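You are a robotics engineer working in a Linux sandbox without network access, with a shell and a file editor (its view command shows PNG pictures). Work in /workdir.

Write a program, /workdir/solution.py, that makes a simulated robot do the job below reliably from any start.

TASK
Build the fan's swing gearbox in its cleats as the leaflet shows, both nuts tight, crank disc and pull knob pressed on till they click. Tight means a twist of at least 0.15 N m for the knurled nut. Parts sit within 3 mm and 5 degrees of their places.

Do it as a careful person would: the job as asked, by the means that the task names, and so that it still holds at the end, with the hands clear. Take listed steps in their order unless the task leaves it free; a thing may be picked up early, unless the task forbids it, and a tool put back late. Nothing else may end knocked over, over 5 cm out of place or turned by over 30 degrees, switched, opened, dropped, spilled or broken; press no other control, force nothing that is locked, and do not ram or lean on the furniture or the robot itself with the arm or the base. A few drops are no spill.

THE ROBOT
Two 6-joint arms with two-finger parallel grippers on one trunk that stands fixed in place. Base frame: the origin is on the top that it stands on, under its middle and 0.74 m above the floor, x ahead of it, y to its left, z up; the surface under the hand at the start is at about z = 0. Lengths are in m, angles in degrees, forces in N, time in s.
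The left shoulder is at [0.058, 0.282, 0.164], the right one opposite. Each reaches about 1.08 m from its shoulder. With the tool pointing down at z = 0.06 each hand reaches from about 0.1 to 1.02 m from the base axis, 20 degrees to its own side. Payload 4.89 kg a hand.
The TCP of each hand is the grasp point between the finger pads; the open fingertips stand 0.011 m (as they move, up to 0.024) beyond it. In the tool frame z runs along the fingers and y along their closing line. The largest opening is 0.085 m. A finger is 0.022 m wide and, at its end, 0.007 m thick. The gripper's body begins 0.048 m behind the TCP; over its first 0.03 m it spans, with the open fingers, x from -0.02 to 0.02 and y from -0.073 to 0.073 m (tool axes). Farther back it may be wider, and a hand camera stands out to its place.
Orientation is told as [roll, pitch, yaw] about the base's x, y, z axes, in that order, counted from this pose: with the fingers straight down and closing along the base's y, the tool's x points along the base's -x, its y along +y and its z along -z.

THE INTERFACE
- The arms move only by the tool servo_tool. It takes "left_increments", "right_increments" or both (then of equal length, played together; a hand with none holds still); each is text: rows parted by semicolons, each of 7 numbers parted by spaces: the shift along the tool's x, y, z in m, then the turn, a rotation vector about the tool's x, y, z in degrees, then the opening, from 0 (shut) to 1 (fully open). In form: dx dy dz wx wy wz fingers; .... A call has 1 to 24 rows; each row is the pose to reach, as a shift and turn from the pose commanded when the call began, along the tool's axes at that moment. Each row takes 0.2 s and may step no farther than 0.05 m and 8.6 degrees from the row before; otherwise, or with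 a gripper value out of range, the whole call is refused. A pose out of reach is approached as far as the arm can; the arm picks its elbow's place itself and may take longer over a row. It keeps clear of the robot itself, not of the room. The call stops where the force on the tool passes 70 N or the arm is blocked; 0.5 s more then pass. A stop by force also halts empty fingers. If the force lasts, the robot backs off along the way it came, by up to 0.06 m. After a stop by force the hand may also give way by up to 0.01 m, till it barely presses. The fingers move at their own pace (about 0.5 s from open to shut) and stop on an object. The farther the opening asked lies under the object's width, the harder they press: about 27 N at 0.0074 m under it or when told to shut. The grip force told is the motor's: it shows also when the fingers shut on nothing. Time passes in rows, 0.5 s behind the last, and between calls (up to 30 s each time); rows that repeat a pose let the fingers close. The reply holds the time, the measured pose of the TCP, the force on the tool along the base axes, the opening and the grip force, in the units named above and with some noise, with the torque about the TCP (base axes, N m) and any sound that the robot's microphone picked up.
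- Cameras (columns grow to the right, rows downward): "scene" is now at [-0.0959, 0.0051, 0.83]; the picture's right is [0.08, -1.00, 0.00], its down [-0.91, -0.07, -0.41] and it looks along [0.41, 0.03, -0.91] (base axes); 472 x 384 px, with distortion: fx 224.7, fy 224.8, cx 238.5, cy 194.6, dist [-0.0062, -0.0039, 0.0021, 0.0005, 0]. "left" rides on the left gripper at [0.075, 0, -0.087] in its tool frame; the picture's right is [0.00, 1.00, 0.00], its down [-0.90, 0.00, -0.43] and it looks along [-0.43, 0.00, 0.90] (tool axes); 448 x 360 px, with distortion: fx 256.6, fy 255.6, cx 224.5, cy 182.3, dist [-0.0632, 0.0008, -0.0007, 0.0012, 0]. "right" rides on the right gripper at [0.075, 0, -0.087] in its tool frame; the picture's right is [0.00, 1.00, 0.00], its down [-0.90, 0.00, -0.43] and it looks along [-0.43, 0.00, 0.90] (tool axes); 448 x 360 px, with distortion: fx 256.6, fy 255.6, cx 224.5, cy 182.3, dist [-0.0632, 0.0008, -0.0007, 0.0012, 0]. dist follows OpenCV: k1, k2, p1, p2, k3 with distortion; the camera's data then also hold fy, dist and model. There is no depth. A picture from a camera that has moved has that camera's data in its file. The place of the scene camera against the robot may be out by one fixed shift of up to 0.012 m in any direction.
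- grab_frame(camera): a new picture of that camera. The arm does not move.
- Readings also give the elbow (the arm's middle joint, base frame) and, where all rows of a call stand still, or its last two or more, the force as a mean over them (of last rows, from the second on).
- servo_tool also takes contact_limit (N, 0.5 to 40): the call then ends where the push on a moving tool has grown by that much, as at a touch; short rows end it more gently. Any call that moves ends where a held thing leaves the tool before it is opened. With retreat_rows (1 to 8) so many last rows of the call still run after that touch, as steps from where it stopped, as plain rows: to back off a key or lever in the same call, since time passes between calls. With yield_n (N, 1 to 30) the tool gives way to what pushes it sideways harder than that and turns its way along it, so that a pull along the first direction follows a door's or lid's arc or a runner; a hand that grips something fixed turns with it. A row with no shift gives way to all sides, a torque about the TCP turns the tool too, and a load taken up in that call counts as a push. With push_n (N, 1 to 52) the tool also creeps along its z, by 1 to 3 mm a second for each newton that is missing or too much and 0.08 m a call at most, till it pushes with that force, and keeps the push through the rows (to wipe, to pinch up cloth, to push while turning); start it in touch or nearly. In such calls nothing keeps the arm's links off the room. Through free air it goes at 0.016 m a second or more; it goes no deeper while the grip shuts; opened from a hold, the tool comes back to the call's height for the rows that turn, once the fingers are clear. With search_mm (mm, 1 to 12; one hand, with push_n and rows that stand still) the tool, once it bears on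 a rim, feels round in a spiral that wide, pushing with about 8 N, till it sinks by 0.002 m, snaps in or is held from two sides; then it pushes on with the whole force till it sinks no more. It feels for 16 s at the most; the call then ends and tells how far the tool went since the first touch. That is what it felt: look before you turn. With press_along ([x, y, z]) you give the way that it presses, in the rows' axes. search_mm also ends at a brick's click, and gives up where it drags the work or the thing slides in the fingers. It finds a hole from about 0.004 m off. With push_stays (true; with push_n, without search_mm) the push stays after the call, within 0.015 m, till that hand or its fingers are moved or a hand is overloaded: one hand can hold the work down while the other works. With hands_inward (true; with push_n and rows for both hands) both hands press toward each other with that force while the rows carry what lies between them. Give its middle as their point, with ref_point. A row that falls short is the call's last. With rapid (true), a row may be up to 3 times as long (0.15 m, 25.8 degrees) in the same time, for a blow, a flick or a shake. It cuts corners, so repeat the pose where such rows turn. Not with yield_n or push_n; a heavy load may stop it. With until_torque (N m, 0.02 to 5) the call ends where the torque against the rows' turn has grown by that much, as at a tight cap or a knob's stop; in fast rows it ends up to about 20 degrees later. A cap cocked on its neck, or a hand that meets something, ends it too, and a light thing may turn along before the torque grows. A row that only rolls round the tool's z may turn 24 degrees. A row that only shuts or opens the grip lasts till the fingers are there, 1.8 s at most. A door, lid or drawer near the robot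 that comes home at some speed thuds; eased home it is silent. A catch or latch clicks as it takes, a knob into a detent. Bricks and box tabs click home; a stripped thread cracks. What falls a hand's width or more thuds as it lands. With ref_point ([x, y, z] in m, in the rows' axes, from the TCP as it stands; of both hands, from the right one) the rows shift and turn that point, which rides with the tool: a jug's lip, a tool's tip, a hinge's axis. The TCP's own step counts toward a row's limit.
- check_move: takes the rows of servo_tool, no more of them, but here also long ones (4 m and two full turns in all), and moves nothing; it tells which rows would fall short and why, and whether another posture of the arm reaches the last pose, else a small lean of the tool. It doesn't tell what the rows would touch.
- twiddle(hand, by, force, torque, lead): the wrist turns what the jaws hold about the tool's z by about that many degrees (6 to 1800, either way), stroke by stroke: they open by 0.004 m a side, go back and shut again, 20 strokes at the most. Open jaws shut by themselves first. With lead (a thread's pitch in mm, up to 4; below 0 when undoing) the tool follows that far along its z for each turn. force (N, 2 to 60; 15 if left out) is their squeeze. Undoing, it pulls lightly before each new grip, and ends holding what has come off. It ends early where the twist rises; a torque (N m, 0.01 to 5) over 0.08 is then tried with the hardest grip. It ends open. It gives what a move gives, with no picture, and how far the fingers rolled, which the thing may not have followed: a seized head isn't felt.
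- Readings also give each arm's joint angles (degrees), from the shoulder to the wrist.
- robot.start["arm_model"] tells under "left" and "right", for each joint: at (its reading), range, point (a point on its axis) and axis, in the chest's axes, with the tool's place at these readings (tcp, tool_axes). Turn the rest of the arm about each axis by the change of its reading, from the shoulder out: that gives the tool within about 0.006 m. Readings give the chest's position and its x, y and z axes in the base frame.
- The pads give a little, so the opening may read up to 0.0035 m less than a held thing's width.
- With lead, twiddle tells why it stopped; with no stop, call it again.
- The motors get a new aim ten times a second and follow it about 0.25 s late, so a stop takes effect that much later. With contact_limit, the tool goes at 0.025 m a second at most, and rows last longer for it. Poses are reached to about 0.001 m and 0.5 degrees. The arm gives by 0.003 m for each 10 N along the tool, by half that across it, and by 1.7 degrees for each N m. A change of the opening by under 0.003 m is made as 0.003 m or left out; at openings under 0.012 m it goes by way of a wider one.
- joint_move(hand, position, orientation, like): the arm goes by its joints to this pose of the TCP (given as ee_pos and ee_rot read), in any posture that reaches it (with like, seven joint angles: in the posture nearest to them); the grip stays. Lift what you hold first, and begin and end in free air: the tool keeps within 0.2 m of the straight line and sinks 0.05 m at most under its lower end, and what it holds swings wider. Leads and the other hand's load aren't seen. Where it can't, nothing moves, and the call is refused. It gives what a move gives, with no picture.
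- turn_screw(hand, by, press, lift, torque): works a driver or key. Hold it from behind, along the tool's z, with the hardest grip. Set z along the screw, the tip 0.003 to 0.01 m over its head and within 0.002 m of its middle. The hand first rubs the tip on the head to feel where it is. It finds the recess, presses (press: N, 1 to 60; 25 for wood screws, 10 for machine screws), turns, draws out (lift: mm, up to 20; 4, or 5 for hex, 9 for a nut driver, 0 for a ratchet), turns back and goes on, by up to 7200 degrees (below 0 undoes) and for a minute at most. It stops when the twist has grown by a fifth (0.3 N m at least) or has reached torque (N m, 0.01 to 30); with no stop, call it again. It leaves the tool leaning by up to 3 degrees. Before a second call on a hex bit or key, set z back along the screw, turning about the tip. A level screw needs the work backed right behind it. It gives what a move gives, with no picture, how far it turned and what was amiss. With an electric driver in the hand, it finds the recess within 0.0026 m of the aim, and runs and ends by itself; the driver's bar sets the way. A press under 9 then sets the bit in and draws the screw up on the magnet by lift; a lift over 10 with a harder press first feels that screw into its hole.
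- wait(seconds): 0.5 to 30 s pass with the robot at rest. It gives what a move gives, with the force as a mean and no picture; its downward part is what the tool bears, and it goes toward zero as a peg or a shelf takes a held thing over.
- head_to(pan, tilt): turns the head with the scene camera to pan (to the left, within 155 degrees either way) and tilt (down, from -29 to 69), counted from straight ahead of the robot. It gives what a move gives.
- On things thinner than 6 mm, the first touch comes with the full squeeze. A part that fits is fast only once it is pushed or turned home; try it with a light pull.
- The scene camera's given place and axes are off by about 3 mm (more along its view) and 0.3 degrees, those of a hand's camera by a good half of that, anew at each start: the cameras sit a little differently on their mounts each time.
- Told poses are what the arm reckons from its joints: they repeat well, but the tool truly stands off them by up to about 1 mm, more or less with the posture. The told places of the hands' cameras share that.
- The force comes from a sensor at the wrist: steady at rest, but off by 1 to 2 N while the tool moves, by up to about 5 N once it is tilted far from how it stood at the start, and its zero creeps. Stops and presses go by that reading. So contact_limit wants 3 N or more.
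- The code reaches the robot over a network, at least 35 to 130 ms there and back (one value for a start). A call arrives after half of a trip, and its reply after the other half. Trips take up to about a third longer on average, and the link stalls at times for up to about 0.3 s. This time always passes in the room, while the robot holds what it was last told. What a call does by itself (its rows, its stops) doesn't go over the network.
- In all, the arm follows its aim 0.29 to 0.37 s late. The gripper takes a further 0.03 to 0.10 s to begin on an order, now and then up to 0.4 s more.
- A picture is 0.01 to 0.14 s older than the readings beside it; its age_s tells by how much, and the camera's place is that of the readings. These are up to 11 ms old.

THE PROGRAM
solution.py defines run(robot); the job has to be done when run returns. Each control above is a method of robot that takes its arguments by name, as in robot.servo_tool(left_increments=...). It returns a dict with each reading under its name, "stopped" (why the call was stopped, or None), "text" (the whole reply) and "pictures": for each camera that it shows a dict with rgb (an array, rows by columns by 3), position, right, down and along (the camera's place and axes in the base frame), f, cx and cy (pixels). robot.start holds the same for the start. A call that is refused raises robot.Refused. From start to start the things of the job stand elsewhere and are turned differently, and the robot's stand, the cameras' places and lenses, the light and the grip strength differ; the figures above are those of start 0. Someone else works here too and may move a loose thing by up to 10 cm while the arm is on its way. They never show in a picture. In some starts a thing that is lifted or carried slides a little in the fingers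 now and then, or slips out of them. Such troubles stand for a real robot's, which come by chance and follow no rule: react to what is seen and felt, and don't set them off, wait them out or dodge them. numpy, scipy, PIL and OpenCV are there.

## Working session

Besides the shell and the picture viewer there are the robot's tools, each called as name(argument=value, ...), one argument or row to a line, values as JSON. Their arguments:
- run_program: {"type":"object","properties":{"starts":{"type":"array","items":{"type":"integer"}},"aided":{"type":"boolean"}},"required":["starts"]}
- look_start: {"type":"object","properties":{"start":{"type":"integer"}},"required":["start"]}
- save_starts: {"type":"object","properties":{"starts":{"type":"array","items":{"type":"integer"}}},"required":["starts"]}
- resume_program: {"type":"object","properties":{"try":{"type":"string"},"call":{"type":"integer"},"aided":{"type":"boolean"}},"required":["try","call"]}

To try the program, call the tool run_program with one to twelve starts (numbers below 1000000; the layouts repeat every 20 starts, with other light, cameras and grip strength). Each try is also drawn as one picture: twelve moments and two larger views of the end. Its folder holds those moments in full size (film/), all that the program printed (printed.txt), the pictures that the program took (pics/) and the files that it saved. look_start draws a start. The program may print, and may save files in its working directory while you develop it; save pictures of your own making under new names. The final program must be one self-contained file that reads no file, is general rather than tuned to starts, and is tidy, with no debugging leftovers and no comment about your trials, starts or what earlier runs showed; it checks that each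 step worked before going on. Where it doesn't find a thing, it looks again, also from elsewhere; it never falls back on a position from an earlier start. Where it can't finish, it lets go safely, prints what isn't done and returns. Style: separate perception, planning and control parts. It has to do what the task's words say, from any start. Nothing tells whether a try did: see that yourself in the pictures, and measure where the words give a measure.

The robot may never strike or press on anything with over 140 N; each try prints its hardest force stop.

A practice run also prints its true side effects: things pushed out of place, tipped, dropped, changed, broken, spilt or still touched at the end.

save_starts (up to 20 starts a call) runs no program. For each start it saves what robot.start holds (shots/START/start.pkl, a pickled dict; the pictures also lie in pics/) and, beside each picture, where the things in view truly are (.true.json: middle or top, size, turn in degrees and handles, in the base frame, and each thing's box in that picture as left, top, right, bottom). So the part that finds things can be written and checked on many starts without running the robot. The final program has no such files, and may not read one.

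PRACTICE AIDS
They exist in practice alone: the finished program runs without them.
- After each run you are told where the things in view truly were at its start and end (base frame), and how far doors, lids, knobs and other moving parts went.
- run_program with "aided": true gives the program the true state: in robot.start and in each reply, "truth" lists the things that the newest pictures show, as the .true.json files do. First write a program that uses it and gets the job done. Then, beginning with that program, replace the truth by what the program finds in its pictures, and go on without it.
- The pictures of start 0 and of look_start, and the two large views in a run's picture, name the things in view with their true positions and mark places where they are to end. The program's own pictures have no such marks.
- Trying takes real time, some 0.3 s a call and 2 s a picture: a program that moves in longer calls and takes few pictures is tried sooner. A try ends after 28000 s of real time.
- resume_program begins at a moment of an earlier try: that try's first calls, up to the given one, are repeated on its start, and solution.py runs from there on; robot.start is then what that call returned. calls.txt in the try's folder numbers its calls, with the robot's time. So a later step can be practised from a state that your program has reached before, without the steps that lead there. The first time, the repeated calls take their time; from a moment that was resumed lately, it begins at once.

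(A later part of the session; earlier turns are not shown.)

```bash
cd /workdir; cat dev/src/3_perception.py
```

```text
# ======================================================================================================================
# Perception
# ======================================================================================================================

EDGE_NOISE = 0.6  # pixels


class Camera:
    """A hand camera: its lens, and its mount on the tool, as told and as calibrated."""

    def __init__(self, picture, tool):
        self.focal = np.array([picture["f"], picture.get("fy", picture["f"])])
        self.centre = np.array([picture["cx"], picture["cy"]])
        self.distortion = np.array(picture.get("dist", np.zeros(5)), float)
        self.told = self.mount = tool.inverse() @ Pose(self.axes(picture), np.array(picture["position"]) * 1000)

    @staticmethod
    def axes(picture):
        told = np.column_stack([picture[axis] for axis in ("right", "down", "along")])
        return Rotation.from_matrix(told).as_matrix()

    def pixels(self, points):
        """Where points of the camera's frame show; those far out of sight come to lie off the picture."""
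        x, y = (np.clip(points[..., k] / np.maximum(points[..., 2], 1e-3), -1.3, 1.3) for k in (0, 1))
        k1, k2, p1, p2, k3 = self.distortion
        r2 = x * x + y * y
        radial = 1 + r2 * (k1 + r2 * (k2 + r2 * k3))
        bent = [x * radial + 2 * p1 * x * y + p2 * (r2 + 2 * x * x),
                y * radial + p1 * (r2 + 2 * y * y) + 2 * p2 * x * y]
        return np.stack(bent, axis=-1) * self.focal + self.centre


def sample(image, pixels, interpolation=cv2.INTER_LINEAR):
    """The image's values at a two-way table of pixels; zero off the picture."""
    if not pixels.size:
        return np.zeros(pixels.shape[:2] + image.shape[2:], np.float32)
    return np.concatenate([cv2.remap(image, pixels[first:first + 30000].astype(np.float32), None, interpolation)
                           for first in range(0, len(pixels), 30000)])


class View:
    """One picture of a hand camera, with its colours told against the blue that it shows at the board's spots."""

    def __init__(self, picture, camera, tcp, opening, board):
        self.camera = camera
        self.tool = Pose(camera.axes(picture) @ camera.told.R.T, tcp)
        self.size = picture["rgb"].shape[:2]
        self.clear = 1 - self.covered(Body(gripper(opening), self.tool))
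        self.clear[[0, 1, -2, -1]] = self.clear[:, [0, 1, -2, -1]] = 0

        rgb = np.asarray(picture["rgb"], np.float32)
        self.shades = 6.5 * np.log(cv2.GaussianBlur(rgb, (0, 0), 0.5) + 20)
        logs = np.log(cv2.GaussianBlur(rgb, (0, 0), 0.8) + 8)
        pixels = self.pixels(board)[None]
        tones = sample(logs, pixels)[sample(self.clear, pixels) > 0.99]
        tones = tones[tones[:, 2] > tones[:, 0] + 0.15]
        red, green, blue = np.moveaxis(logs - (np.median(tones, axis=0) if len(tones) > 20 else np.log(BLUE)), -1, 0)
        self.colours = np.dstack([(red + green + blue) / 3, red - green, (red + green) / 2 - blue]).astype(np.float32)
        self.not_board = np.clip(self.colours[..., 1:] @ np.float32([4.2, 7.1]) - 1.15, 0, 1)
        self._likeness = {}

    @property
    def pose(self):
        return self.tool @ self.camera.mount

    def pixels(self, points):
        return self.camera.pixels(self.pose.inverse()(points))

    def covered(self, *bodies, margin=0):
        """For each pixel, 1 if it shows one of the bodies or lies within so many pixels of that, else 0."""
        mask = np.zeros(self.size, np.uint8)
        for body in bodies:
            for solid in body.shape.solids:
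                corners = np.round(self.pixels(body.pose(solid.corners))).astype(np.int32)
                cv2.fillConvexPoly(mask, cv2.convexHull(corners), 1)
        return cv2.dilate(mask, np.ones((2 * margin + 1,) * 2, np.uint8)).astype(np.float32)

    def likeness(self, colour):
        """For each pixel, from 0 to 1, how much it looks like a colour. Its later tones count less."""
        if colour not in self._likeness:
            bright, red, yellow = np.moveaxis(self.colours, -1, 0)
            tones = [np.exp(-0.5 * (((red - r) / (0.04 + 0.13 * r)) ** 2 + ((yellow - y) / (0.06 + 0.15 * y)) ** 2
                                    + ((bright - np.clip(bright, dark, light)) / 0.15) ** 2)) * (0.6 if k else 1)
                     for k, (r, y, dark, light) in enumerate(colour)]
            alike = np.max(tones, axis=0) * self.not_board
            if colour is STEEL:  # It mirrors the board, so that little but its streaks sets it off.
                streaks = cv2.GaussianBlur(np.abs(bright - cv2.medianBlur(cv2.medianBlur(bright, 5), 5)), (0, 0), 1.2)
                alike = np.maximum(alike, np.clip(streaks * 25 - 0.3, 0, 0.8) * (yellow < 0.35))
            self._likeness[colour] = (alike * self.clear).astype(np.float32)
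        return self._likeness[colour]

    def evidence(self, colour, bodies):
        """For each pixel, how much it speaks for a colour, beyond what is usual on the bodies, or against it."""
        alike, usual = self.likeness(colour), np.full(self.size, 0.3, np.float32)
        for body in bodies:
            mask = self.covered(body, margin=1) * self.clear > 0
            if mask.any():
                usual[mask] = np.maximum(usual[mask], np.quantile(alike[mask], 0.9))
        return (np.clip(alike - usual, 0, 0.3) + np.minimum(alike - 0.3, 0)) * self.clear


def colour_share(views, colour, points):
    """For each row of points, how well they show the colour in the views that see them."""
    pixels = [view.pixels(points) for view in views]
    seen = sum(sample(view.clear, at) for view, at in zip(views, pixels))
    alike = sum(sample(view.likeness(colour), at) for view, at in zip(views, pixels))
    return (alike / np.maximum(seen, min(len(views), 1.5))).mean(axis=1)


def bare_share(views, points):
    """For each row of points, the share that lies in free air: some view sees the board through them."""
    bare = [sample((1 - view.not_board) * view.clear, view.pixels(points)) for view in views]
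    return np.max(bare, axis=0).mean(axis=1)


def silhouette_share(views, colour, body, others):
    """How well the body's silhouette agrees with what is not bare board around it, away from the other bodies."""
    both, either = 20.0, 30.0  # Where nothing can be told, it agrees middlingly.
    for view in views:
        window = view.covered(body, margin=10) * view.clear * (1 - view.covered(*others, margin=2))
        drawn, shown = view.covered(body), np.maximum(view.not_board, view.likeness(colour))
        both += np.sum(window * np.minimum(drawn, shown))
        either += np.sum(window * np.maximum(drawn, shown))
    return both / either


def in_sight(views, body):
    """Whether the views show about all of a body."""
    corners = body.pose(body.shape.corners)[None]
    return np.max([sample(view.clear, view.pixels(corners)) for view in views], axis=0).mean() > 0.9


def unlike_share(views, colour, points):
    """For each row of points, the share that some view shows in another colour."""
    unlike = [sample(view.clear - view.likeness(colour), view.pixels(points)) for view in views]
    return np.max(unlike, axis=0).mean(axis=1)


def distinct(shape, poses, others, count):
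    """The first few of the poses that differ from each other and are in no other body's place."""
    chosen = []
    for pose in poses:
        if len(chosen) == count:
            break
        if all(gap(pose(shape.centre), other(shape.centre)) > 8 for other in chosen) \
                and not Body(shape, pose).overlaps(others):
            chosen.append(pose)
    return chosen


def search(views, shape, colour, spots, rests, others=()):
    """The likeliest poses of a shape on the board: filled with its colour and set off by the board all round.

    Each of the rests, which are poses at the origin, is tried at each of the spots.
    """
    def merit(places, inside, around):
        return colour_share(views, colour, places[:, None] + inside) + bare_share(views, places[:, None] + around)

    for body in others:
        spots = spots[body.distance(spots + 3 * UP) > 0]
    found = []
    for rest in rests:
        inside, around = rest(shape.core), Body(shape, rest).surroundings()
        best = spots[colour_share(views, colour, spots[:, None] + inside[:5]) > 0.15]
        if len(best):
            best = best[np.argsort(-merit(best, inside[:12], around[:12]))[:200]]
            found += [(score, rest.shifted(spot)) for score, spot in zip(merit(best, inside, around), best)]
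    found.sort(key=lambda entry: -entry[0])
    return distinct(shape, (pose for score, pose in found if score > 0.9), others, 3)


def search_tumbled(views, evidence, shape, places, count=48, variations=24):
    """Poses of a shape that may lie any way up with its middle about one of the places, the likeliest first.

    Each view's evidence is summed over the shape's silhouette. The best of many guesses at random are improved side by
    side, by ever smaller variations.
    """
    def merit(axes, middles):
        points, total = middles[:, None] + (shape.facets[0] - shape.centre) @ axes.transpose(0, 2, 1), 0.0
        normals = shape.facets[1] @ axes.transpose(0, 2, 1)
        for view, image in zip(views, evidence):
            rays = view.pose.p - points
            areas = np.maximum(np.sum(normals * rays, axis=2), 0) / np.sum(rays * rays, axis=2) ** 1.5
            total += np.sum(sample(image, view.pixels(points)) * areas, axis=1)
        return total

    chance = np.random.default_rng(0)
    near = places[:, None] + (shape.core[:8] - shape.centre) / 4
    weights = np.exp(12 * np.mean([sample(image, view.pixels(near)) for view, image in zip(views, evidence)], (0, 2)))
    weights = (weights / weights.max()) ** 2
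    axes, middles = Rotation.random(4000, chance).as_matrix(), chance.choice(places, 4000, p=weights / weights.sum())
    best = np.argsort(-merit(axes, middles))[:count]
    for scale in np.geomspace(1, 0.1, 16):
        changes = chance.normal(0, scale, (count * variations, 6))
        changes[::variations] = 0
        axes = Rotation.from_rotvec(changes[:, :3] * 0.4).as_matrix() @ np.repeat(axes[best], variations, axis=0)
        middles = np.repeat(middles[best], variations, axis=0) + changes[:, 3:] * (2 + shape.radius / 10)
        merits = merit(axes, middles)
        best = merits.reshape(count, variations).argmax(axis=1) + variations * np.arange(count)
    return [Pose(axes[k], middles[k] - axes[k] @ shape.centre) for k in best[np.argsort(-merits[best])]]


def seen_edges(view, body, others):
    """The body's edge samples that a view sees: points, pixels, the way across the edge, worth and vagueness."""
    eye = view.pose.p
    outline = body.shape.outline(body.pose.inverse()(eye))
    points = body.pose(outline[:, :3])
    pixels = view.pixels(points)
    along = view.pixels(points + outline[:, 3:6] @ body.pose.R.T) - pixels
    vague = np.hypot(EDGE_NOISE, outline[:, 6] * view.camera.focal[0] / np.linalg.norm(points - eye, axis=1))
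    seen = sample(view.clear, pixels[None])[0] > 0.99
    for other in others:
        if other is not body and seen.any():
            seen[seen] = ~other.hides(eye, points[seen])
    worth = np.minimum(np.linalg.norm(along[seen], axis=1), 1.0)
    return points[seen], pixels[seen], unit(along[seen])[:, ::-1] * [-1, 1], worth, vague[seen]


def slope(view, pixels, way):
    """How much the picture changes between the two sides of each pixel."""
    return np.linalg.norm(sample(view.shades, pixels + way) - sample(view.shades, pixels - way), axis=2)


def nearest_edges(view, pixels, across, reach):
    """Looks across from each pixel for the picture's edge: how far off it lies, and how clear it is."""
    steps = np.arange(-reach - 0.75, reach + 0.76, 0.25)
    lines = pixels[:, None] + steps[:, None] * across[:, None]
    along = across[:, None, ::-1] * [1, -1]
    profile = np.mean([sample(view.shades, lines + side * along, cv2.INTER_CUBIC) for side in (-0.8, 0, 0.8)], axis=0)
    change, steps = np.linalg.norm(profile[:, 4:] - profile[:, :-4], axis=2), steps[3:-3]
    before, at, after = change[:, :-2], change[:, 1:-1], change[:, 2:]
    merit = ((at >= before) & (at > after)) * np.sqrt(at) * np.exp(-0.5 * (steps / (0.6 * reach)) ** 2)
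    row, peak = np.arange(len(pixels)), merit.argmax(axis=1)
    before, at, after = before[row, peak], at[row, peak], after[row, peak]
    offset = steps[peak] + 0.125 * np.clip((before - after) / np.minimum(before - 2 * at + after, -1e-6), -1, 1)
    return offset, np.clip((at - 0.25) / 0.6, 0, 1) * (merit.max(axis=1) > 0)


def edge_support(views, body, others=()):
    """The share of the body's visible edges that the pictures bear out."""
    borne = total = 0.0
    for view in views:
        _, pixels, across, worth, vague = seen_edges(view, body, others)
        offset, clear = nearest_edges(view, pixels, across, 2.0)
        borne += np.sum(worth * clear * np.exp(-0.5 * (offset / vague) ** 2))
        total += worth.sum()
    return borne / max(total, 20)


def slide(views, body, shifts, others=()):
    """Shifts the body by that one of the shifts which lays most of its edges on the pictures' edges."""
    merit = np.zeros(len(shifts))
    for view in views:
        points, _, across, worth, vague = seen_edges(view, body, others)
        if len(points):
            pixels = view.pixels(shifts[:, None] + points)
            edge = slope(view, pixels, across * 0.7) - slope(view, pixels, across[:, ::-1] * [0.7, -0.7])
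            merit += (np.tanh(np.maximum(edge, 0) / 1.5) * sample(view.clear, pixels)) @ (worth / vague)
    body.pose = body.pose.shifted(shifts[merit.argmax()])
    return body


def fit(views, bodies, spread, others=(), reaches=(3, 2, 1.5, 1.5), frame=None, mount_spread=np.zeros(6)):
    """Moves the bodies, as one, till their edges lie on the pictures' edges.

    `spread` tells how far they may be off, in three shifts and three turns of the frame (the base's axes at the first
    body, unless given). With `mount_spread` the camera's mount is calibrated along with them.
    """
    frame = frame or placed(*bodies[0].pose.p)
    starts, camera = [body.pose for body in bodies], views[0].camera
    spreads = np.concatenate([spread, mount_spread])
    mounted = camera.told.inverse() @ camera.mount
    change = np.concatenate([np.zeros(6), mounted.p, rotation_vector(mounted.R)])
    for reach in reaches:
        rows, offsets, trust = [], [], []
        for view, body in itertools.product(views, bodies):
            points, pixels, across, worth, vague = seen_edges(view, body, [*bodies, *others])
            offset, clear = nearest_edges(view, pixels, across, reach)
            pull = np.column_stack([np.sum((view.pixels(points + d) - view.pixels(points - d)) * across, axis=1)
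                                    for d in np.eye(3) / 2])
            rows.append(np.hstack([sign * block @ pivot.R for sign, pivot in ((1, frame), (-1, view.pose))
< truncated lines 282-305 >
    found = []
    for pose in search(views, CLEATS, WOOD, spots, [placed(yaw=yaw) for yaw in range(0, 180, 6)]):
        cleats = Body(CLEATS, pose)
        fit(views, [cleats], (9, 9, 5, 0, 0, 5), reaches=(5, 4, 3, 2, 1.5))
        found.append((edge_support(views, cleats), cleats.pose))
    support, pose = max(found, key=lambda entry: entry[0], default=(0, None))
    return pose if support > 0.35 else None


def calibrate(views, rough, board_height=None):
    """Calibrates a hand camera on the empty case in its cleats, and gives their pose."""
    start = rough if board_height is None else rough.at_height(board_height)
    spread, mount_spread = (9, 9, 9 if board_height is None else 0, 0, 0, 5), (2, 2, 3, 0.3, 0.3, 0.3)
    cleats = Body(CLEATS, start)
    fit(views, [cleats], spread, reaches=(8, 6, 4, 3), mount_spread=mount_spread)
    case = max((Body(CASE, cleats.pose @ placed(yaw=yaw)) for yaw in (0, 180)),
               key=lambda body: edge_support(views, body, [cleats]))
    fit(views, [case, cleats], spread, mount_spread=mount_spread)
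    if edge_support(views, case, [cleats]) < 0.4:
        raise Unfinished("the case does not show clearly")
    return case.pose


class Seeker:
    """Seeks a part on the bench. One that was dropped may have toppled, or be perched on another thing."""

    def __init__(self, views, part, bench, dropped=False):
        self.views, self.part, self.shape, self.dropped = views, part, part.shape, dropped
        self.others, self.level = bench.bodies(), bench.level

    def support(self, body):
        return edge_support(self.views, body, self.others)

    def match(self, body):
        """How well the pictures bear a body out. Edges alone may not tell which side of a dropped part is up."""
        silhouette = silhouette_share(self.views, self.part.colour, body, self.others) if self.dropped else 0.0
        return self.support(body) + 1.5 * silhouette

    def rests(self):
        """For each side that the part may lie on, its poses at the origin."""
        step = 15 if self.shape.radius < 25 else 7.5
        sides = [((0, 0), self.part.lookalike)]
        sides += [((x, y), 360 * (y < 180)) for x, y in self.part.topples if self.dropped]
        return [[self.shape.resting(turn(z=yaw) @ turn(*side)) for yaw in np.arange(0, max(period, 1), step)]
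                for side, period in sides]

    def right_way_round(self, body, spread):
        """Settles between the turns that leave the part's outline much the same."""
        if self.part.period > self.part.lookalike:
            yaws = np.arange(0, 360, self.part.lookalike)
            body = max((Body(self.shape, body.pose @ placed(yaw=yaw)) for yaw in yaws), key=self.support)
            fit(self.views, [body], spread, self.others)
        return body

    def lying(self, rough):
        """The body that the pictures bear out best near a rough pose, at its height and on the same side."""
        turns = bool(self.part.period) or not rough.upright
        spread, shifts = (3, 3, 0.1, 0, 0, 10 * turns), grid(placed(), (-6, 6), (-6, 6), 1)
        yaws = np.arange(-2, 3) * min(8, 150 / self.shape.radius) if turns else [0]
        bodies = [Body(self.shape, turned_about(rough(self.shape.centre), turn(z=yaw)) @ rough)
                  for yaw in (yaws if rough.upright else np.arange(0, 360, 15))]
        for body in bodies:
            fit(self.views, [slide(self.views, body, shifts, self.others)], spread, self.others)
        return self.right_way_round(max(bodies, key=self.match), spread if rough.upright else (3, 3, 0.1, 3, 3, 10))

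    def perched(self, guesses):
        """The body that the pictures bear out best on or against another thing, any way up.

        A fit may stick short of the truth, so the best ones are shaken and fitted anew.
        """
        shape, spread, chance = self.shape, (3, 3, 3, 10, 10, 10), np.random.default_rng(0)

        def fitted(pose):
            body = Body(shape, self.part.most_upright(pose))
            for reaches in ((6, 5, 4, 3), (3, 2, 1.5, 1.5)):
                fit(self.views, [body], spread, self.others, reaches, placed(*body.centre))
            return self.match(body) - (not self.can_perch(body)) / 2, body

        places = np.vstack([body.pose(body.shape.layer(1, shape.radius, int(body.shape.radius ** 2)))
                            for body in self.others])
        shown = [] if shape is COVER else self.others  # The cover may hide all that it lies on.
        poses = search_tumbled(self.views, [view.evidence(self.part.colour, shown) for view in self.views], shape,
                               places[places[:, 2] > self.level + 3])
        poses = [pose for pose in poses if not Body(shape, pose).overlaps(self.others)][:16]
        righted = [turned_about(pose(shape.centre), turn(*-lean_and_yaw(pose.R)[0])) @ pose
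                   for pose in map(self.part.most_upright, poses[:5])]
        found = [fitted(pose) for pose in [*guesses, *poses, *righted]]
        for rank, hard in [(0, 1), (1, 2), (2, 2), (0, 2)] * 9 if len(found) > 2 else []:
            body = sorted(found, key=lambda entry: -entry[0])[rank][1]
            shaken = turned_about(body.centre, turn(*chance.normal(0, hard * 180 / shape.radius, 3))) @ body.pose
            found.append(fitted(shaken.shifted(chance.normal(0, 2, 3))))
        return [self.right_way_round(max(found, key=lambda entry: entry[0])[1], spread)] if found else []

    def can_perch(self, body):
        """Whether the body touches another without being in it or in the board, and is not mostly hidden."""
        skin = body.pose(self.shape.facets[0])
        seen, unhidden = (sum(len(seen_edges(view, body, others)[0]) for view in self.views)
                          for others in (self.others, []))
        return body.bottom > self.level - 1.5 and not body.overlaps(self.others) and seen > 0.55 * unhidden \
            and min(other.distance(skin).min() for other in self.others) < 3.5

    def merit(self, body, perched):
        """How likely it is that the body is the part; zero if it cannot be. In doubt it stands on the board."""
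        colour, around = self.part.colour, body.surroundings()[None]
        edges, filled = self.support(body), colour_share(self.views, colour, body.core[None])[0]
        apart = (unlike_share(self.views, colour, around) if perched else bare_share(self.views, around))[0]
        if edges < 0.38 or filled < 0.3 or apart < 0.4 or not in_sight(self.views, body) or body.overlaps(self.others):
            return 0.0
        if perched and (edges < 0.45 or not self.can_perch(body)):
            return 0.0
        return self.match(body) + 0.3 * (filled + apart) - 0.15 * perched

    def find(self, spots, guesses=(), perches=False, hint=False):
        """The part's body near one of the guessed poses, at one of the spots or, if asked, perched; or None.

        As a hint of where to look more closely, the least unlikely body will do.
        """
        poses = [pose for pose in guesses if not perches or Body(self.shape, pose).bottom < self.level + 0.5]
        for rests in self.rests():
            poses += search(self.views, self.shape, self.part.colour, spots, rests, self.others)
        bodies = [(self.lying(pose), False) for pose in poses]
        bodies += [(body, True) for body in (self.perched(guesses) if perches else [])]
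        merit, body = max(((self.merit(*entry), entry[0]) for entry in bodies), key=lambda e: e[0], default=(0, None))
        if not merit and hint:
            return max((body for body, _ in bodies if not body.overlaps(self.others)), key=self.match, default=None)
        return body if merit else None


def has_gone(views, part, body):
    """Whether the pictures show the bare board where the part was."""
    return bare_share(views, body.core[None])[0] > 0.5 and colour_share(views, part.colour, body.core[None])[0] < 0.25


class Load:
    """A part in the fingers, as a picture shows it before it is lifted. Its poses are in the tool's frame.

    One camera cannot tell a slide along the fingers from one across them. What looks like a slide toward the tips is
    taken as such, since the part's weight draws it there; the opposite is taken as a slide mainly across.
    """
    SLIDES = np.vstack([np.outer(np.arange(7, 0, -0.2), (-1, 0, -0.4)), np.outer(np.arange(0, 14, 0.25), (0, 0, 1))])

    def __init__(self, view, step, grip, pose):
        self.step, self.shape, self.grip, self.slid = step, step.part.shape, grip, np.zeros(3)
        body = Body(self.shape, view.tool @ pose)
        fit([view], [body], (0.25, 0.1, 0, 0.7, 0.25, 0.2), frame=view.tool @ placed(*pose(grip.pads)))
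        self.gripped = view.tool.inverse() @ body.pose
        face = np.vstack([self.shape.layer(-0.4, 0.4, 1500), self.shape.edges[:, :3]])
        self.face = self.gripped(face[~self.shape.hides(body.pose.inverse()(view.pose.p), face, -0.5)])
        self.pattern, self.shown = self.contrasts(view, self.slid[None])

    @property
    def pose(self):
        return self.gripped.shifted(self.slid)

    def contrasts(self, view, slides):
        """For each slide in the fingers: the picture's contrast at the part's face, and where that is in sight."""
        points = view.tool(self.face + slides[:, None])
        pixels = view.pixels(points)
        way = 0.8 * unit(view.pixels(points + view.tool.R[:, 2]) - pixels)
        return np.tanh(slope(view, pixels, way) / 2), sample(view.clear, pixels) > 0.99

    def follow(self, view):
        """Measures how far the part has slid since, by the look that it had then. False if it is not recognised."""
        pattern, shown = self.contrasts(view, self.SLIDES)
        shown = shown & self.shown
        count = np.maximum(shown.sum(axis=1, keepdims=True), 1)
        then, now = (unit(shown * (values - np.sum(values * shown, axis=1, keepdims=True) / count))
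                     for values in (self.pattern, pattern))
        match = np.sum(then * now, axis=1)
        best = np.argmax(match - 0.08 * (np.linalg.norm(self.SLIDES - self.slid, axis=1) > 2.5))
        if match[best] > 0.2:
            self.slid = self.SLIDES[best]
        return match[best] > 0.2


class Bench:
    """What is known to stand on the board, in the base frame as the working arm reckons it."""

    def __init__(self, pose):
        self.cleats, self.case, self.cradle = Body(CLEATS, pose), Body(CASE, pose), None
        self.loose, self.fitted = {}, {}
        self.dropped = {}   # for each step whose part has fallen, about where that was
        self.missed = []    # the tool poses at which a part could not be gripped

    def bodies(self, without=None):
        known = [self.cleats, self.case, self.cradle, *self.loose.values(), *self.fitted.values()]
        return [body for body in known if body is not None and body is not without]

    @property
    def level(self):
        return self.cleats.pose.p[2]

    @property
    def top(self):
        """The height of the tallest thing, with an allowance for a lost part that may lie on it."""
        return max(body.top for body in self.bodies()) + 25 * any(map(self.is_lost, LEAFLET))

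    def spots(self, spacing, margin=0.0):
        return grid(self.cleats.pose, *(np.add(span, (margin, -margin)) for span in (BOARD_X, BOARD_Y)), spacing)

    def seat(self, step):
        return self.case.pose @ step.seat

    def has_room(self, tool, elbow):
        """Whether the hand and its wrist keep off the leaflet, and the elbow off the wall."""
        local = self.cleats.pose.inverse()
        _, y, z = (local @ tool)(np.vstack([hand(FULLY_OPEN).corners, WRIST])).T
        return np.all(y < BOARD_Y[1] + LEAFLET_SLOPE * z) and local(elbow)[0] > WALL_X + ELBOW_RADIUS

    def shift_to(self, pose):
        """Moves all that is known along with the cleats."""
        motion = pose @ self.cleats.pose.inverse()
        for body in self.bodies():
            body.pose = motion @ body.pose

    def is_lost(self, step):
        return step in self.dropped and step not in self.loose and step not in self.fitted

    def is_near_seat(self, step):
        return step in self.loose and gap(self.loose[step].pose.p, self.seat(step).p) < 10

    def confirm(self, views, step):
        """Measures a loose part anew about where it was last seen. It is forgotten if it is not there."""
        known = self.loose.pop(step)
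        spots = grid(placed(*known.centre[:2], self.level), (-24, 24), (-24, 24), 2)
        body = Seeker(views, step.part, self, step in self.dropped).find(spots, [known.pose], step in self.dropped)
        if body:
            self.loose[step] = body
        return body

    def discover(self, views, lost=None):
        """Forgets the parts that have left their places, and searches the pictures for all that is missing.

        The bulkiest come first, since a small part's model may fit into a larger part of like colour. The part of the
        step that is `lost` is sought on top of the other things too, and a hint of it is kept.
        """
        self.loose = {step: body for step, body in self.loose.items() if not has_gone(views, step.part, body)}
        spots = self.spots(3)
        self.cradle = self.cradle or Seeker(views, WORM_CRADLE, self).find(spots)
        missing = [step for step in LEAFLET if step not in self.loose and step not in self.fitted]
        for step in sorted(missing, key=lambda step: -step.part.shape.bulk):
            guesses = [self.cradle.pose.shifted(8.8 * UP)] if step.part is WORM_SHAFT and self.cradle else []
            body = Seeker(views, step.part, self, step in self.dropped).find(spots, guesses, step is lost, step is lost)
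            if body:
                self.loose[step] = body

    def follow_case(self, views):
        """Measures the case anew, since it has some play in its cleats."""
        cover = [body for body in self.fitted.values() if body.shape is COVER]
        fit(views, [self.case, *cover], (0.7, 0.7, 0, 0, 0, 0.7), self.bodies(), reaches=(2, 1.5, 1.5))
        for step, body in self.fitted.items():
            body.pose = self.seat(step)

    def on_seat(self, views, step):
        """The body of the step's part on or over its seat, or None if it does not show there."""
        part, seat, others = step.part, self.seat(step), self.bodies()
        bodies = [Body(part.shape, seat) for _ in range(2)]
        slide(views, bodies[1], np.outer(np.arange(0, part.lead + 2, 0.5), UP), others)
        for body in bodies:
            fit(views, [body], (0.7, 0.7, 2, 1, 1, 5 if part.period else 0), others)
            body.pose = body.pose.at_height(max(body.pose.p[2], seat.p[2]))
        edges = [edge_support(views, body, others) for body in bodies]
        body = bodies[int(edges[1] > edges[0] + 0.03)]
        coloured = colour_share(views, part.colour, body.core[None])[0] > 0.25
        return body if coloured and max(edges) > (0.5 if part.colour in PALE else 0.33) else None
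```

```bash
cd /workdir; sed -n 278,308p dev/src/3_perception.py; cat dev/src/4_planning.py dev/src/5_control.py
```

```text
            offset, clear = nearest_edges(view, pixels, across, reach)
            pull = np.column_stack([np.sum((view.pixels(points + d) - view.pixels(points - d)) * across, axis=1)
                                    for d in np.eye(3) / 2])
            rows.append(np.hstack([sign * block @ pivot.R for sign, pivot in ((1, frame), (-1, view.pose))
                                   for block in (pull, np.radians(np.cross(points - pivot.p, pull)))]))
            offsets.append(offset)
            trust.append(2 * worth * clear * (EDGE_NOISE / vague) ** 2)
        rows, offsets, trust = np.vstack(rows) * spreads, np.concatenate(offsets), np.concatenate(trust)
        step, so_far = np.zeros(12), change / np.where(spreads > 0, spreads, np.inf)
        for scale in (reach, reach / 2, reach / 4, reach / 5):
            weighted = rows.T * trust / (1 + ((offsets - rows @ step) / scale) ** 2)
            step = np.linalg.solve(weighted @ rows + np.eye(12), weighted @ offsets - so_far)
        change += step * spreads
        for body, start in zip(bodies, starts):
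            body.pose = frame @ Pose(turn(*change[3:6]), change[:3]) @ frame.inverse() @ start
        if np.any(mount_spread):
            camera.mount = camera.told @ Pose(turn(*change[9:]), change[6:9])


def grid(frame, xs, ys, spacing):
    """Spots in a rectangle of a frame's x-y plane."""
    return frame([(x, y, 0.0) for x in np.arange(xs[0], xs[1] + 1e-6, spacing)
                  for y in np.arange(ys[0], ys[1] + 1e-6, spacing)])


def find_case(views):
    """The rough pose of the case, by its four cleats, or None."""
    spots = grid(placed(z=20), (80, 750), (-550, 550), 5)
    found = []
    for pose in search(views, CLEATS, WOOD, spots, [placed(yaw=yaw) for yaw in range(0, 180, 6)]):
        cleats = Body(CLEATS, pose)
# ======================================================================================================================
# Planning
# ======================================================================================================================

HEADROOM = 10.0       # kept over the tallest thing in travel
PICK_SPARE = 12.0     # by which the fingers are wider than a part when they go for it
RELEASE_SPARE = 5.0   # and when they let it go
MIN_CLEARANCE = 0.6
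MAX_YAW = 140.0
APPROACH = 25.0       # the last stretch of the way to a part, along the fingers


def between(start, goal, step):
    """Tool poses up to the goal in steps that a row allows. The wrist never turns the back way round."""
    (lean0, yaw0), (lean1, yaw1) = (lean_and_yaw(pose.R @ FINGERS_DOWN) for pose in (start, goal))
    angle = np.hypot(np.linalg.norm(lean1 - lean0), yaw1 - yaw0)
    count = max(1, int(np.ceil(max(np.linalg.norm(goal.p - start.p) / step, angle / 7.5) - 1e-6)))
    return [Pose(tool_axes(yaw0 + t * (yaw1 - yaw0), lean0 + t * (lean1 - lean0)), start.p + t * (goal.p - start.p))
            for t in np.arange(1, count + 1) / count]


def routes(start, goal, hanging, floor):
    """Ways up, across and down on which the hanging points stay over the floor: straight, then wider of the robot."""
    level = floor - min((hanging @ pose.R[2]).min() for pose in [start, *between(start, goal, np.inf)])
    first, last = (pose.at_height(max(pose.p[2], level)) for pose in (start, goal))
    yield [first, last, goal]
    across = between(first, last, 20)
    for wider in (60, 120):
        yield [first, across[len(across) // 2].shifted([wider, 0, 0]), last, goal]


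def view_poses(target, yaw, distance, floor, leans):
    """Tool poses that point the fingers, and so the camera, at a target: for each lean, away from the robot."""
    for lean in leans:
        axes = tool_axes(yaw, (0, lean, 0))
        pose = Pose(axes, target - axes[:, 2] * distance)
        too_low = floor - pose(hand(FULLY_OPEN).corners)[:, 2].min()
        yield pose.shifted(max(too_low, 0) * axes[:, 2] / axes[2, 2])


class Clutter:
    """The things near a place that the hand must keep off."""

    def __init__(self, bodies, place, level):
        points = np.vstack([body.pose(body.shape.skin) for body in bodies])
        self.points, self.level = points[np.linalg.norm(points[:, :2] - place[:2], axis=1) < 130], level

    def clearance(self, tool, *openings):
        """How far the hand stays off the things, up to 5 mm; below zero if it meets one, or the board."""
        if min(tool(hand(opening).corners)[:, 2].min() for opening in openings) < self.level + 0.5:
            return -1.0
        local = tool.inverse()(self.points)
        return min(hand(opening).distance(local).min(initial=5.0) for opening in openings)


@dataclass(frozen=True, eq=False)
class Grasp:
    """A way to take a part and put it somewhere: the tool's pose at the pick and the part's pose at the end."""
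    grip: Grip
    pick: Pose
    hold: Pose
    spare: float
    cost: float
    goal: Pose = None

    @property
    def put(self):
        return self.goal @ self.hold.inverse()


def closing_lines(body, grip):
    """The directions, not too steep, in which the fingers can close on a part."""
    axes = body.pose.R
    if grip.across is not None:
        lines = np.outer(BOTH, axes @ heading(grip.across))
    else:
        level = unit(np.cross(UP if body.pose.tilt > 4 else [1, 0, 0], axes[:, 2]))
        lines = [turn(*axes[:, 2] * angle) @ level for angle in range(0, 360, 15)]
    return [line for line in lines if abs(line[2]) < 0.72 and abs(wrapped(bearing(line) - 90)) <= MAX_YAW]


def holding_poses(body, grip, leans=(0,), shifts=(0,), depth=None):
    """Tool poses that hold a part, each with its cost. The fingers lean about the line on which they close."""
    pads = body.pose(grip.pads)
    for line, lean, shift in itertools.product(closing_lines(body, grip), leans, shifts):
        yaw, slant = wrapped(bearing(line) - 90), np.degrees(np.arcsin(line[2]))
        straight = tool_axes(yaw, heading(yaw) * slant)
        axes = turn(*line * lean) @ straight
        tips = pads + (depth or grip.depth) * axes[:, 2] + shift * heading(yaw)
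        tips -= straight[:, 2] * max(0, body.bottom + 1.2 + 11 * abs(axes[2, 0]) - tips[2])
        aside, _, beyond = (tips - pads) @ axes
        if abs(aside) < 7.5 and beyond > 0:
            cost = abs(yaw) / 90 + abs(aside) / 3 + np.hypot(lean, slant) / 10 + max(0, grip.depth - 1 - beyond)
            yield Pose(axes, tips - axes[:, 2] * fingertip(grip.width)), cost


def backed_off(tool, distance=APPROACH):
    return tool @ placed(z=-distance)


def picks(bench, body, grip, poses, least=MIN_CLEARANCE):
    """The grasps, still without a goal, at those of the holding poses that the fingers have room for and can get to."""
    others, itself = (Clutter(bodies, body.pose.p, bench.level) for bodies in (bench.bodies(without=body), [body]))
    for pose, cost in poses:
        if itself.clearance(pose, grip.width + 2) < 0.3:
            continue
        way = [backed_off(pose, APPROACH / 2), backed_off(pose), backed_off(pose).shifted(15 * UP)]
        cost += 4 * sum(shift < 4 and angle < 20 for shift, angle in map(pose.off, bench.missed))
        for spare, penalty in ((min(PICK_SPARE, FULLY_OPEN - grip.width - 2), 0), (RELEASE_SPARE, 2), (3, 5)):
            room = others.clearance(pose, grip.width, grip.width + spare)
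            if room >= least and all(clutter.clearance(passed, grip.width + spare) >= least
                                     for clutter in (others, itself) for passed in way):
                cost += penalty + (5 - room) / 2 + 8 * max(0, MIN_CLEARANCE - room)
                yield Grasp(grip, pose, pose.inverse() @ body.pose, spare, cost)
                break


def fitting_grasps(bench, step):
    """The upright grasps that have room both where the part is and on its seat, the best first.

    A part that would fit either way round stays the way round that it is laid out.
    """
    part, body, seat = step.part, bench.loose[step], bench.seat(step)
    if body.pose.tilt > 4:
        return []
    at_seat, width = Clutter(bench.bodies(without=body), seat.p, bench.level), part.grip.width
    lies = body.pose.yaw - seat.yaw
    yaws = [lies - wrapped(lies, part.period)] if part.period else lies + np.arange(0, 360, 15)
    grasps, rooms = [], {}
    poses = holding_poses(body, part.grip, shifts=(0, -3.5, 3.5))
    for pick, yaw in itertools.product(picks(bench, body, part.grip, poses), yaws):
        grasp = replace(pick, goal=seat @ placed(yaw=yaw))
        key = put_yaw, _ = round(tool_yaw(grasp.put)), round(grasp.hold.p[0])
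        if abs(put_yaw) <= MAX_YAW and key not in rooms:
            rooms[key] = at_seat.clearance(grasp.put, width, width + RELEASE_SPARE)
        if rooms.get(key, -1) >= MIN_CLEARANCE:
            swing = abs(put_yaw - tool_yaw(grasp.pick))
            grasps.append(replace(grasp, cost=grasp.cost + (5 - rooms[key]) + abs(put_yaw) / 180 + swing / 40))
    return sorted(grasps, key=lambda grasp: grasp.cost)


def free_spots(bench, near, radius, without=None):
    """Bare places on the board, well apart: those roomy enough for a part and the fingers, the nearest first."""
    spots = bench.spots(20, margin=radius + 25)
    room = np.min([np.linalg.norm(spots[:, None, :2] - body.pose(body.shape.corners)[:, :2], axis=2).min(axis=1)
                   if body.shape.radius < 30 else body.distance(spots + 3 * UP)
                   for body in bench.bodies(without)], axis=0)
    chosen = []
    for spot in sorted(spots[room > radius + 28], key=lambda spot: gap(spot, near)):
        if all(gap(spot, other) > 35 for other in chosen):
            chosen.append(spot)
    return chosen


def rightings(pose, tool):
    """The axes that a tool may turn a part to: upright, or first onto its side if it lies upside down."""
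    if pose.tilt < 150:
        return [turn(*-lean_and_yaw(pose.R)[0]) @ pose.R]
    return [axes for axes in (turn(*tool.R[:, 1] * s * 90) @ pose.R for s in BOTH) if axes[2, 2] > -0.1]


def moving_picks(bench, body, grips, count=200):
    """The best of the grasps, still without a goal, that do to move a part: leaning, shallow or tight if need be."""
    leans = (0, -15, 15, -25, 25) if body.pose.upright else range(-60, 61, 10)
    shifts = (0, -4, 4, -7, 7) if body.pose.upright else (0, -4, 4)
    found = []
    for rank, grip in enumerate(grips):
        poses = [entry for depth in (grip.depth, 1.5) for entry in holding_poses(body, grip, leans, shifts, depth)]
        poses.sort(key=lambda entry: entry[1])
        found += [replace(pick, cost=pick.cost + rank / 2)
                  for pick in itertools.islice(picks(bench, body, grip, poses, least=-1.5), count)]
    return sorted(found, key=lambda pick: pick.cost)


def moving_grasps(bench, step, spots):
    """Grasps that set a part down at one of the spots; the best first.

    The part ends upright and turned as on its seat, as far as the wrist allows.
    """
    part, body = step.part, bench.loose[step]
    clutters = [Clutter(bench.bodies(without=body), spot, bench.level) for spot in spots]
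    options = []
    for pick in moving_picks(bench, body, part.grips):
        for axes in rightings(body.pose, pick.pick):
            wanted = wrapped(bench.seat(step).yaw - lean_and_yaw(axes)[1], part.period) if part.period else 0
            put = Pose(axes @ pick.hold.R.T, np.zeros(3))
            yaw = tool_yaw(put)
            swings = [np.clip(yaw + wanted, -MAX_YAW, MAX_YAW) - yaw]
            swings += [] if put.tilt > 150 else list(np.arange(-135, 136, 45) - yaw)
            options += [(pick.cost + place + (180 - put.tilt) / 10 + abs(swing - wanted) / 90, pick, axes, swing, place)
                        for swing in swings for place in range(len(spots))]
    for _, pick, axes, swing, place in sorted(options, key=lambda option: option[0]):
        grasp = replace(pick, goal=placed(*spots[place]) @ part.shape.resting(turn(z=swing) @ axes))
        release = grasp.put.shifted((0 if grasp.put.tilt > 150 else 5) * UP)  # A leaning finger may touch down first.
        if clutters[place].clearance(release, pick.grip.width, pick.grip.width + PICK_SPARE) >= MIN_CLEARANCE:
            yield grasp


# ======================================================================================================================
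# Control
# ======================================================================================================================

MAX_ROWS = 24


def tool_pose(reply, side):
    axes = Rotation.from_euler("xyz", reply[f"{side}_ee_rot"], degrees=True).as_matrix() @ FINGERS_DOWN
    return Pose(axes, np.array(reply[f"{side}_ee_pos"], float) * 1000)


class Arm:
    """One arm with its camera. `aim` is the pose last commanded, `pose` the one last measured."""

    def __init__(self, robot, side):
        self.robot, self.side = robot, side
        self.sign = 1 if side == "left" else -1
        self.clicked = False
        self.read(robot.start)
        self.aim, self.opening = self.pose, min(self.width, FULLY_OPEN)
        self.links = Linkage(robot.start["arm_model"][side], 1000 * np.array(robot.start["chest position"]))
        self.camera = Camera(robot.start["pictures"][side], self.pose)

    def read(self, reply):
        self.pose = tool_pose(reply, self.side)
        self.width = reply[f"{self.side}_gripper_width"] * 1000
        self.force = np.array(reply[f"{self.side}_force"], float)
        self.clicked |= bool(re.search(r"^heard:.*(snap|click)", reply["text"], re.MULTILINE))
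        return reply.get("stopped")

    def rows(self, poses):
        steps = [self.aim.inverse() @ pose for pose in poses]
        rows = [[*step.p / 1000, *rotation_vector(step.R), self.opening / FULLY_OPEN] for step in steps]
        return {f"{self.side}_increments": ";".join(" ".join(f"{value:.6f}" for value in row) for row in rows)}

    def reaches(self, *poses):
        """Whether the arm can go through these poses in straight lines."""
        corners = [pose for a, b in zip((self.aim, *poses), poses)
                   for pose in (between(a, b, 1e6)[len(between(a, b, 1e6)) // 2], b)]
        try:
            return "every row is in reach" in self.robot.check_move(**self.rows(corners))["text"]
        except self.robot.Refused:
            return False

    def play(self, poses, **options):
        """Plays the poses as rows and tells why the arm stopped, if it did."""
        for first in range(0, len(poses), MAX_ROWS):
            start, goal = self.aim, poses[first:first + MAX_ROWS][-1]
            stopped = self.read(self.robot.servo_tool(**self.rows(poses[first:first + MAX_ROWS]), **options))
            self.aim = goal
            if stopped and "row's line" in stopped:
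                way = unit(goal.p - start.p)
                self.aim = Pose(goal.R, start.p + way * (way @ (self.pose.p - start.p)))
            shift, angle = self.pose.off(self.aim)
            if shift > 4 or angle > 2:
                self.aim = self.pose
            if stopped:
                return stopped
        return None

    def move(self, *goals, step=40.0, rest=1, **options):
        poses = [pose for a, b in zip((self.aim, *goals), goals) for pose in between(a, b, step)]
        return self.play(poses + poses[-1:] * rest, **options)

    def set_fingers(self, opening):
        self.opening = float(np.clip(opening, 0, FULLY_OPEN))
        self.play([self.aim])

    def settle(self, goal, point=(0, 0, 0)):
        """Goes to the goal and trims the aim, in the steps that the motors take, till a point of the tool is right."""
        if self.move(goal):
            return False
        for _ in range(4):
            twist = np.round(rotation_vector(goal.R @ self.pose.R.T) * 1.4) / 2
            shift = np.round((goal(point) - Pose(turn(*twist) @ self.pose.R, self.pose.p)(point)) * 0.85)
            if not twist.any() and not shift.any():
                break
            self.move(Pose(turn(*twist) @ self.aim.R, self.aim.p + shift))
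        return True

    def descend(self, depth, limit, step=1.0):
        """Goes straight down and tells whether something stopped it with a push of `limit`."""
        return bool(self.move(self.aim.shifted(-depth * UP), step=step, contact_limit=limit))

    def rise(self, height, step=5.0):
        return self.move(self.aim.shifted(height * UP), step=step, rest=0)

    def twiddle(self, by, lead, torque):
        """Turns what is between the jaws, which end open. Gives how far they rolled and the twist that stopped them."""
        reply = self.robot.twiddle(hand=self.side, by=by, force=15, torque=torque, lead=lead)
        stopped = self.read(reply) or ""
        self.aim, self.opening = self.pose, min(self.width, FULLY_OPEN)
        told = re.search(r"([\d.]+) N m", stopped)
        twist = torque if "torque asked for" in stopped else float(told.group(1)) if told else 0.0
        return abs(float(reply.get("fingers rolled", 0))), twist

    def look(self, board):
        picture = self.robot.grab_frame(camera=self.side)["pictures"][self.side]
        return View(picture, self.camera, self.pose.p, self.width, board)
```

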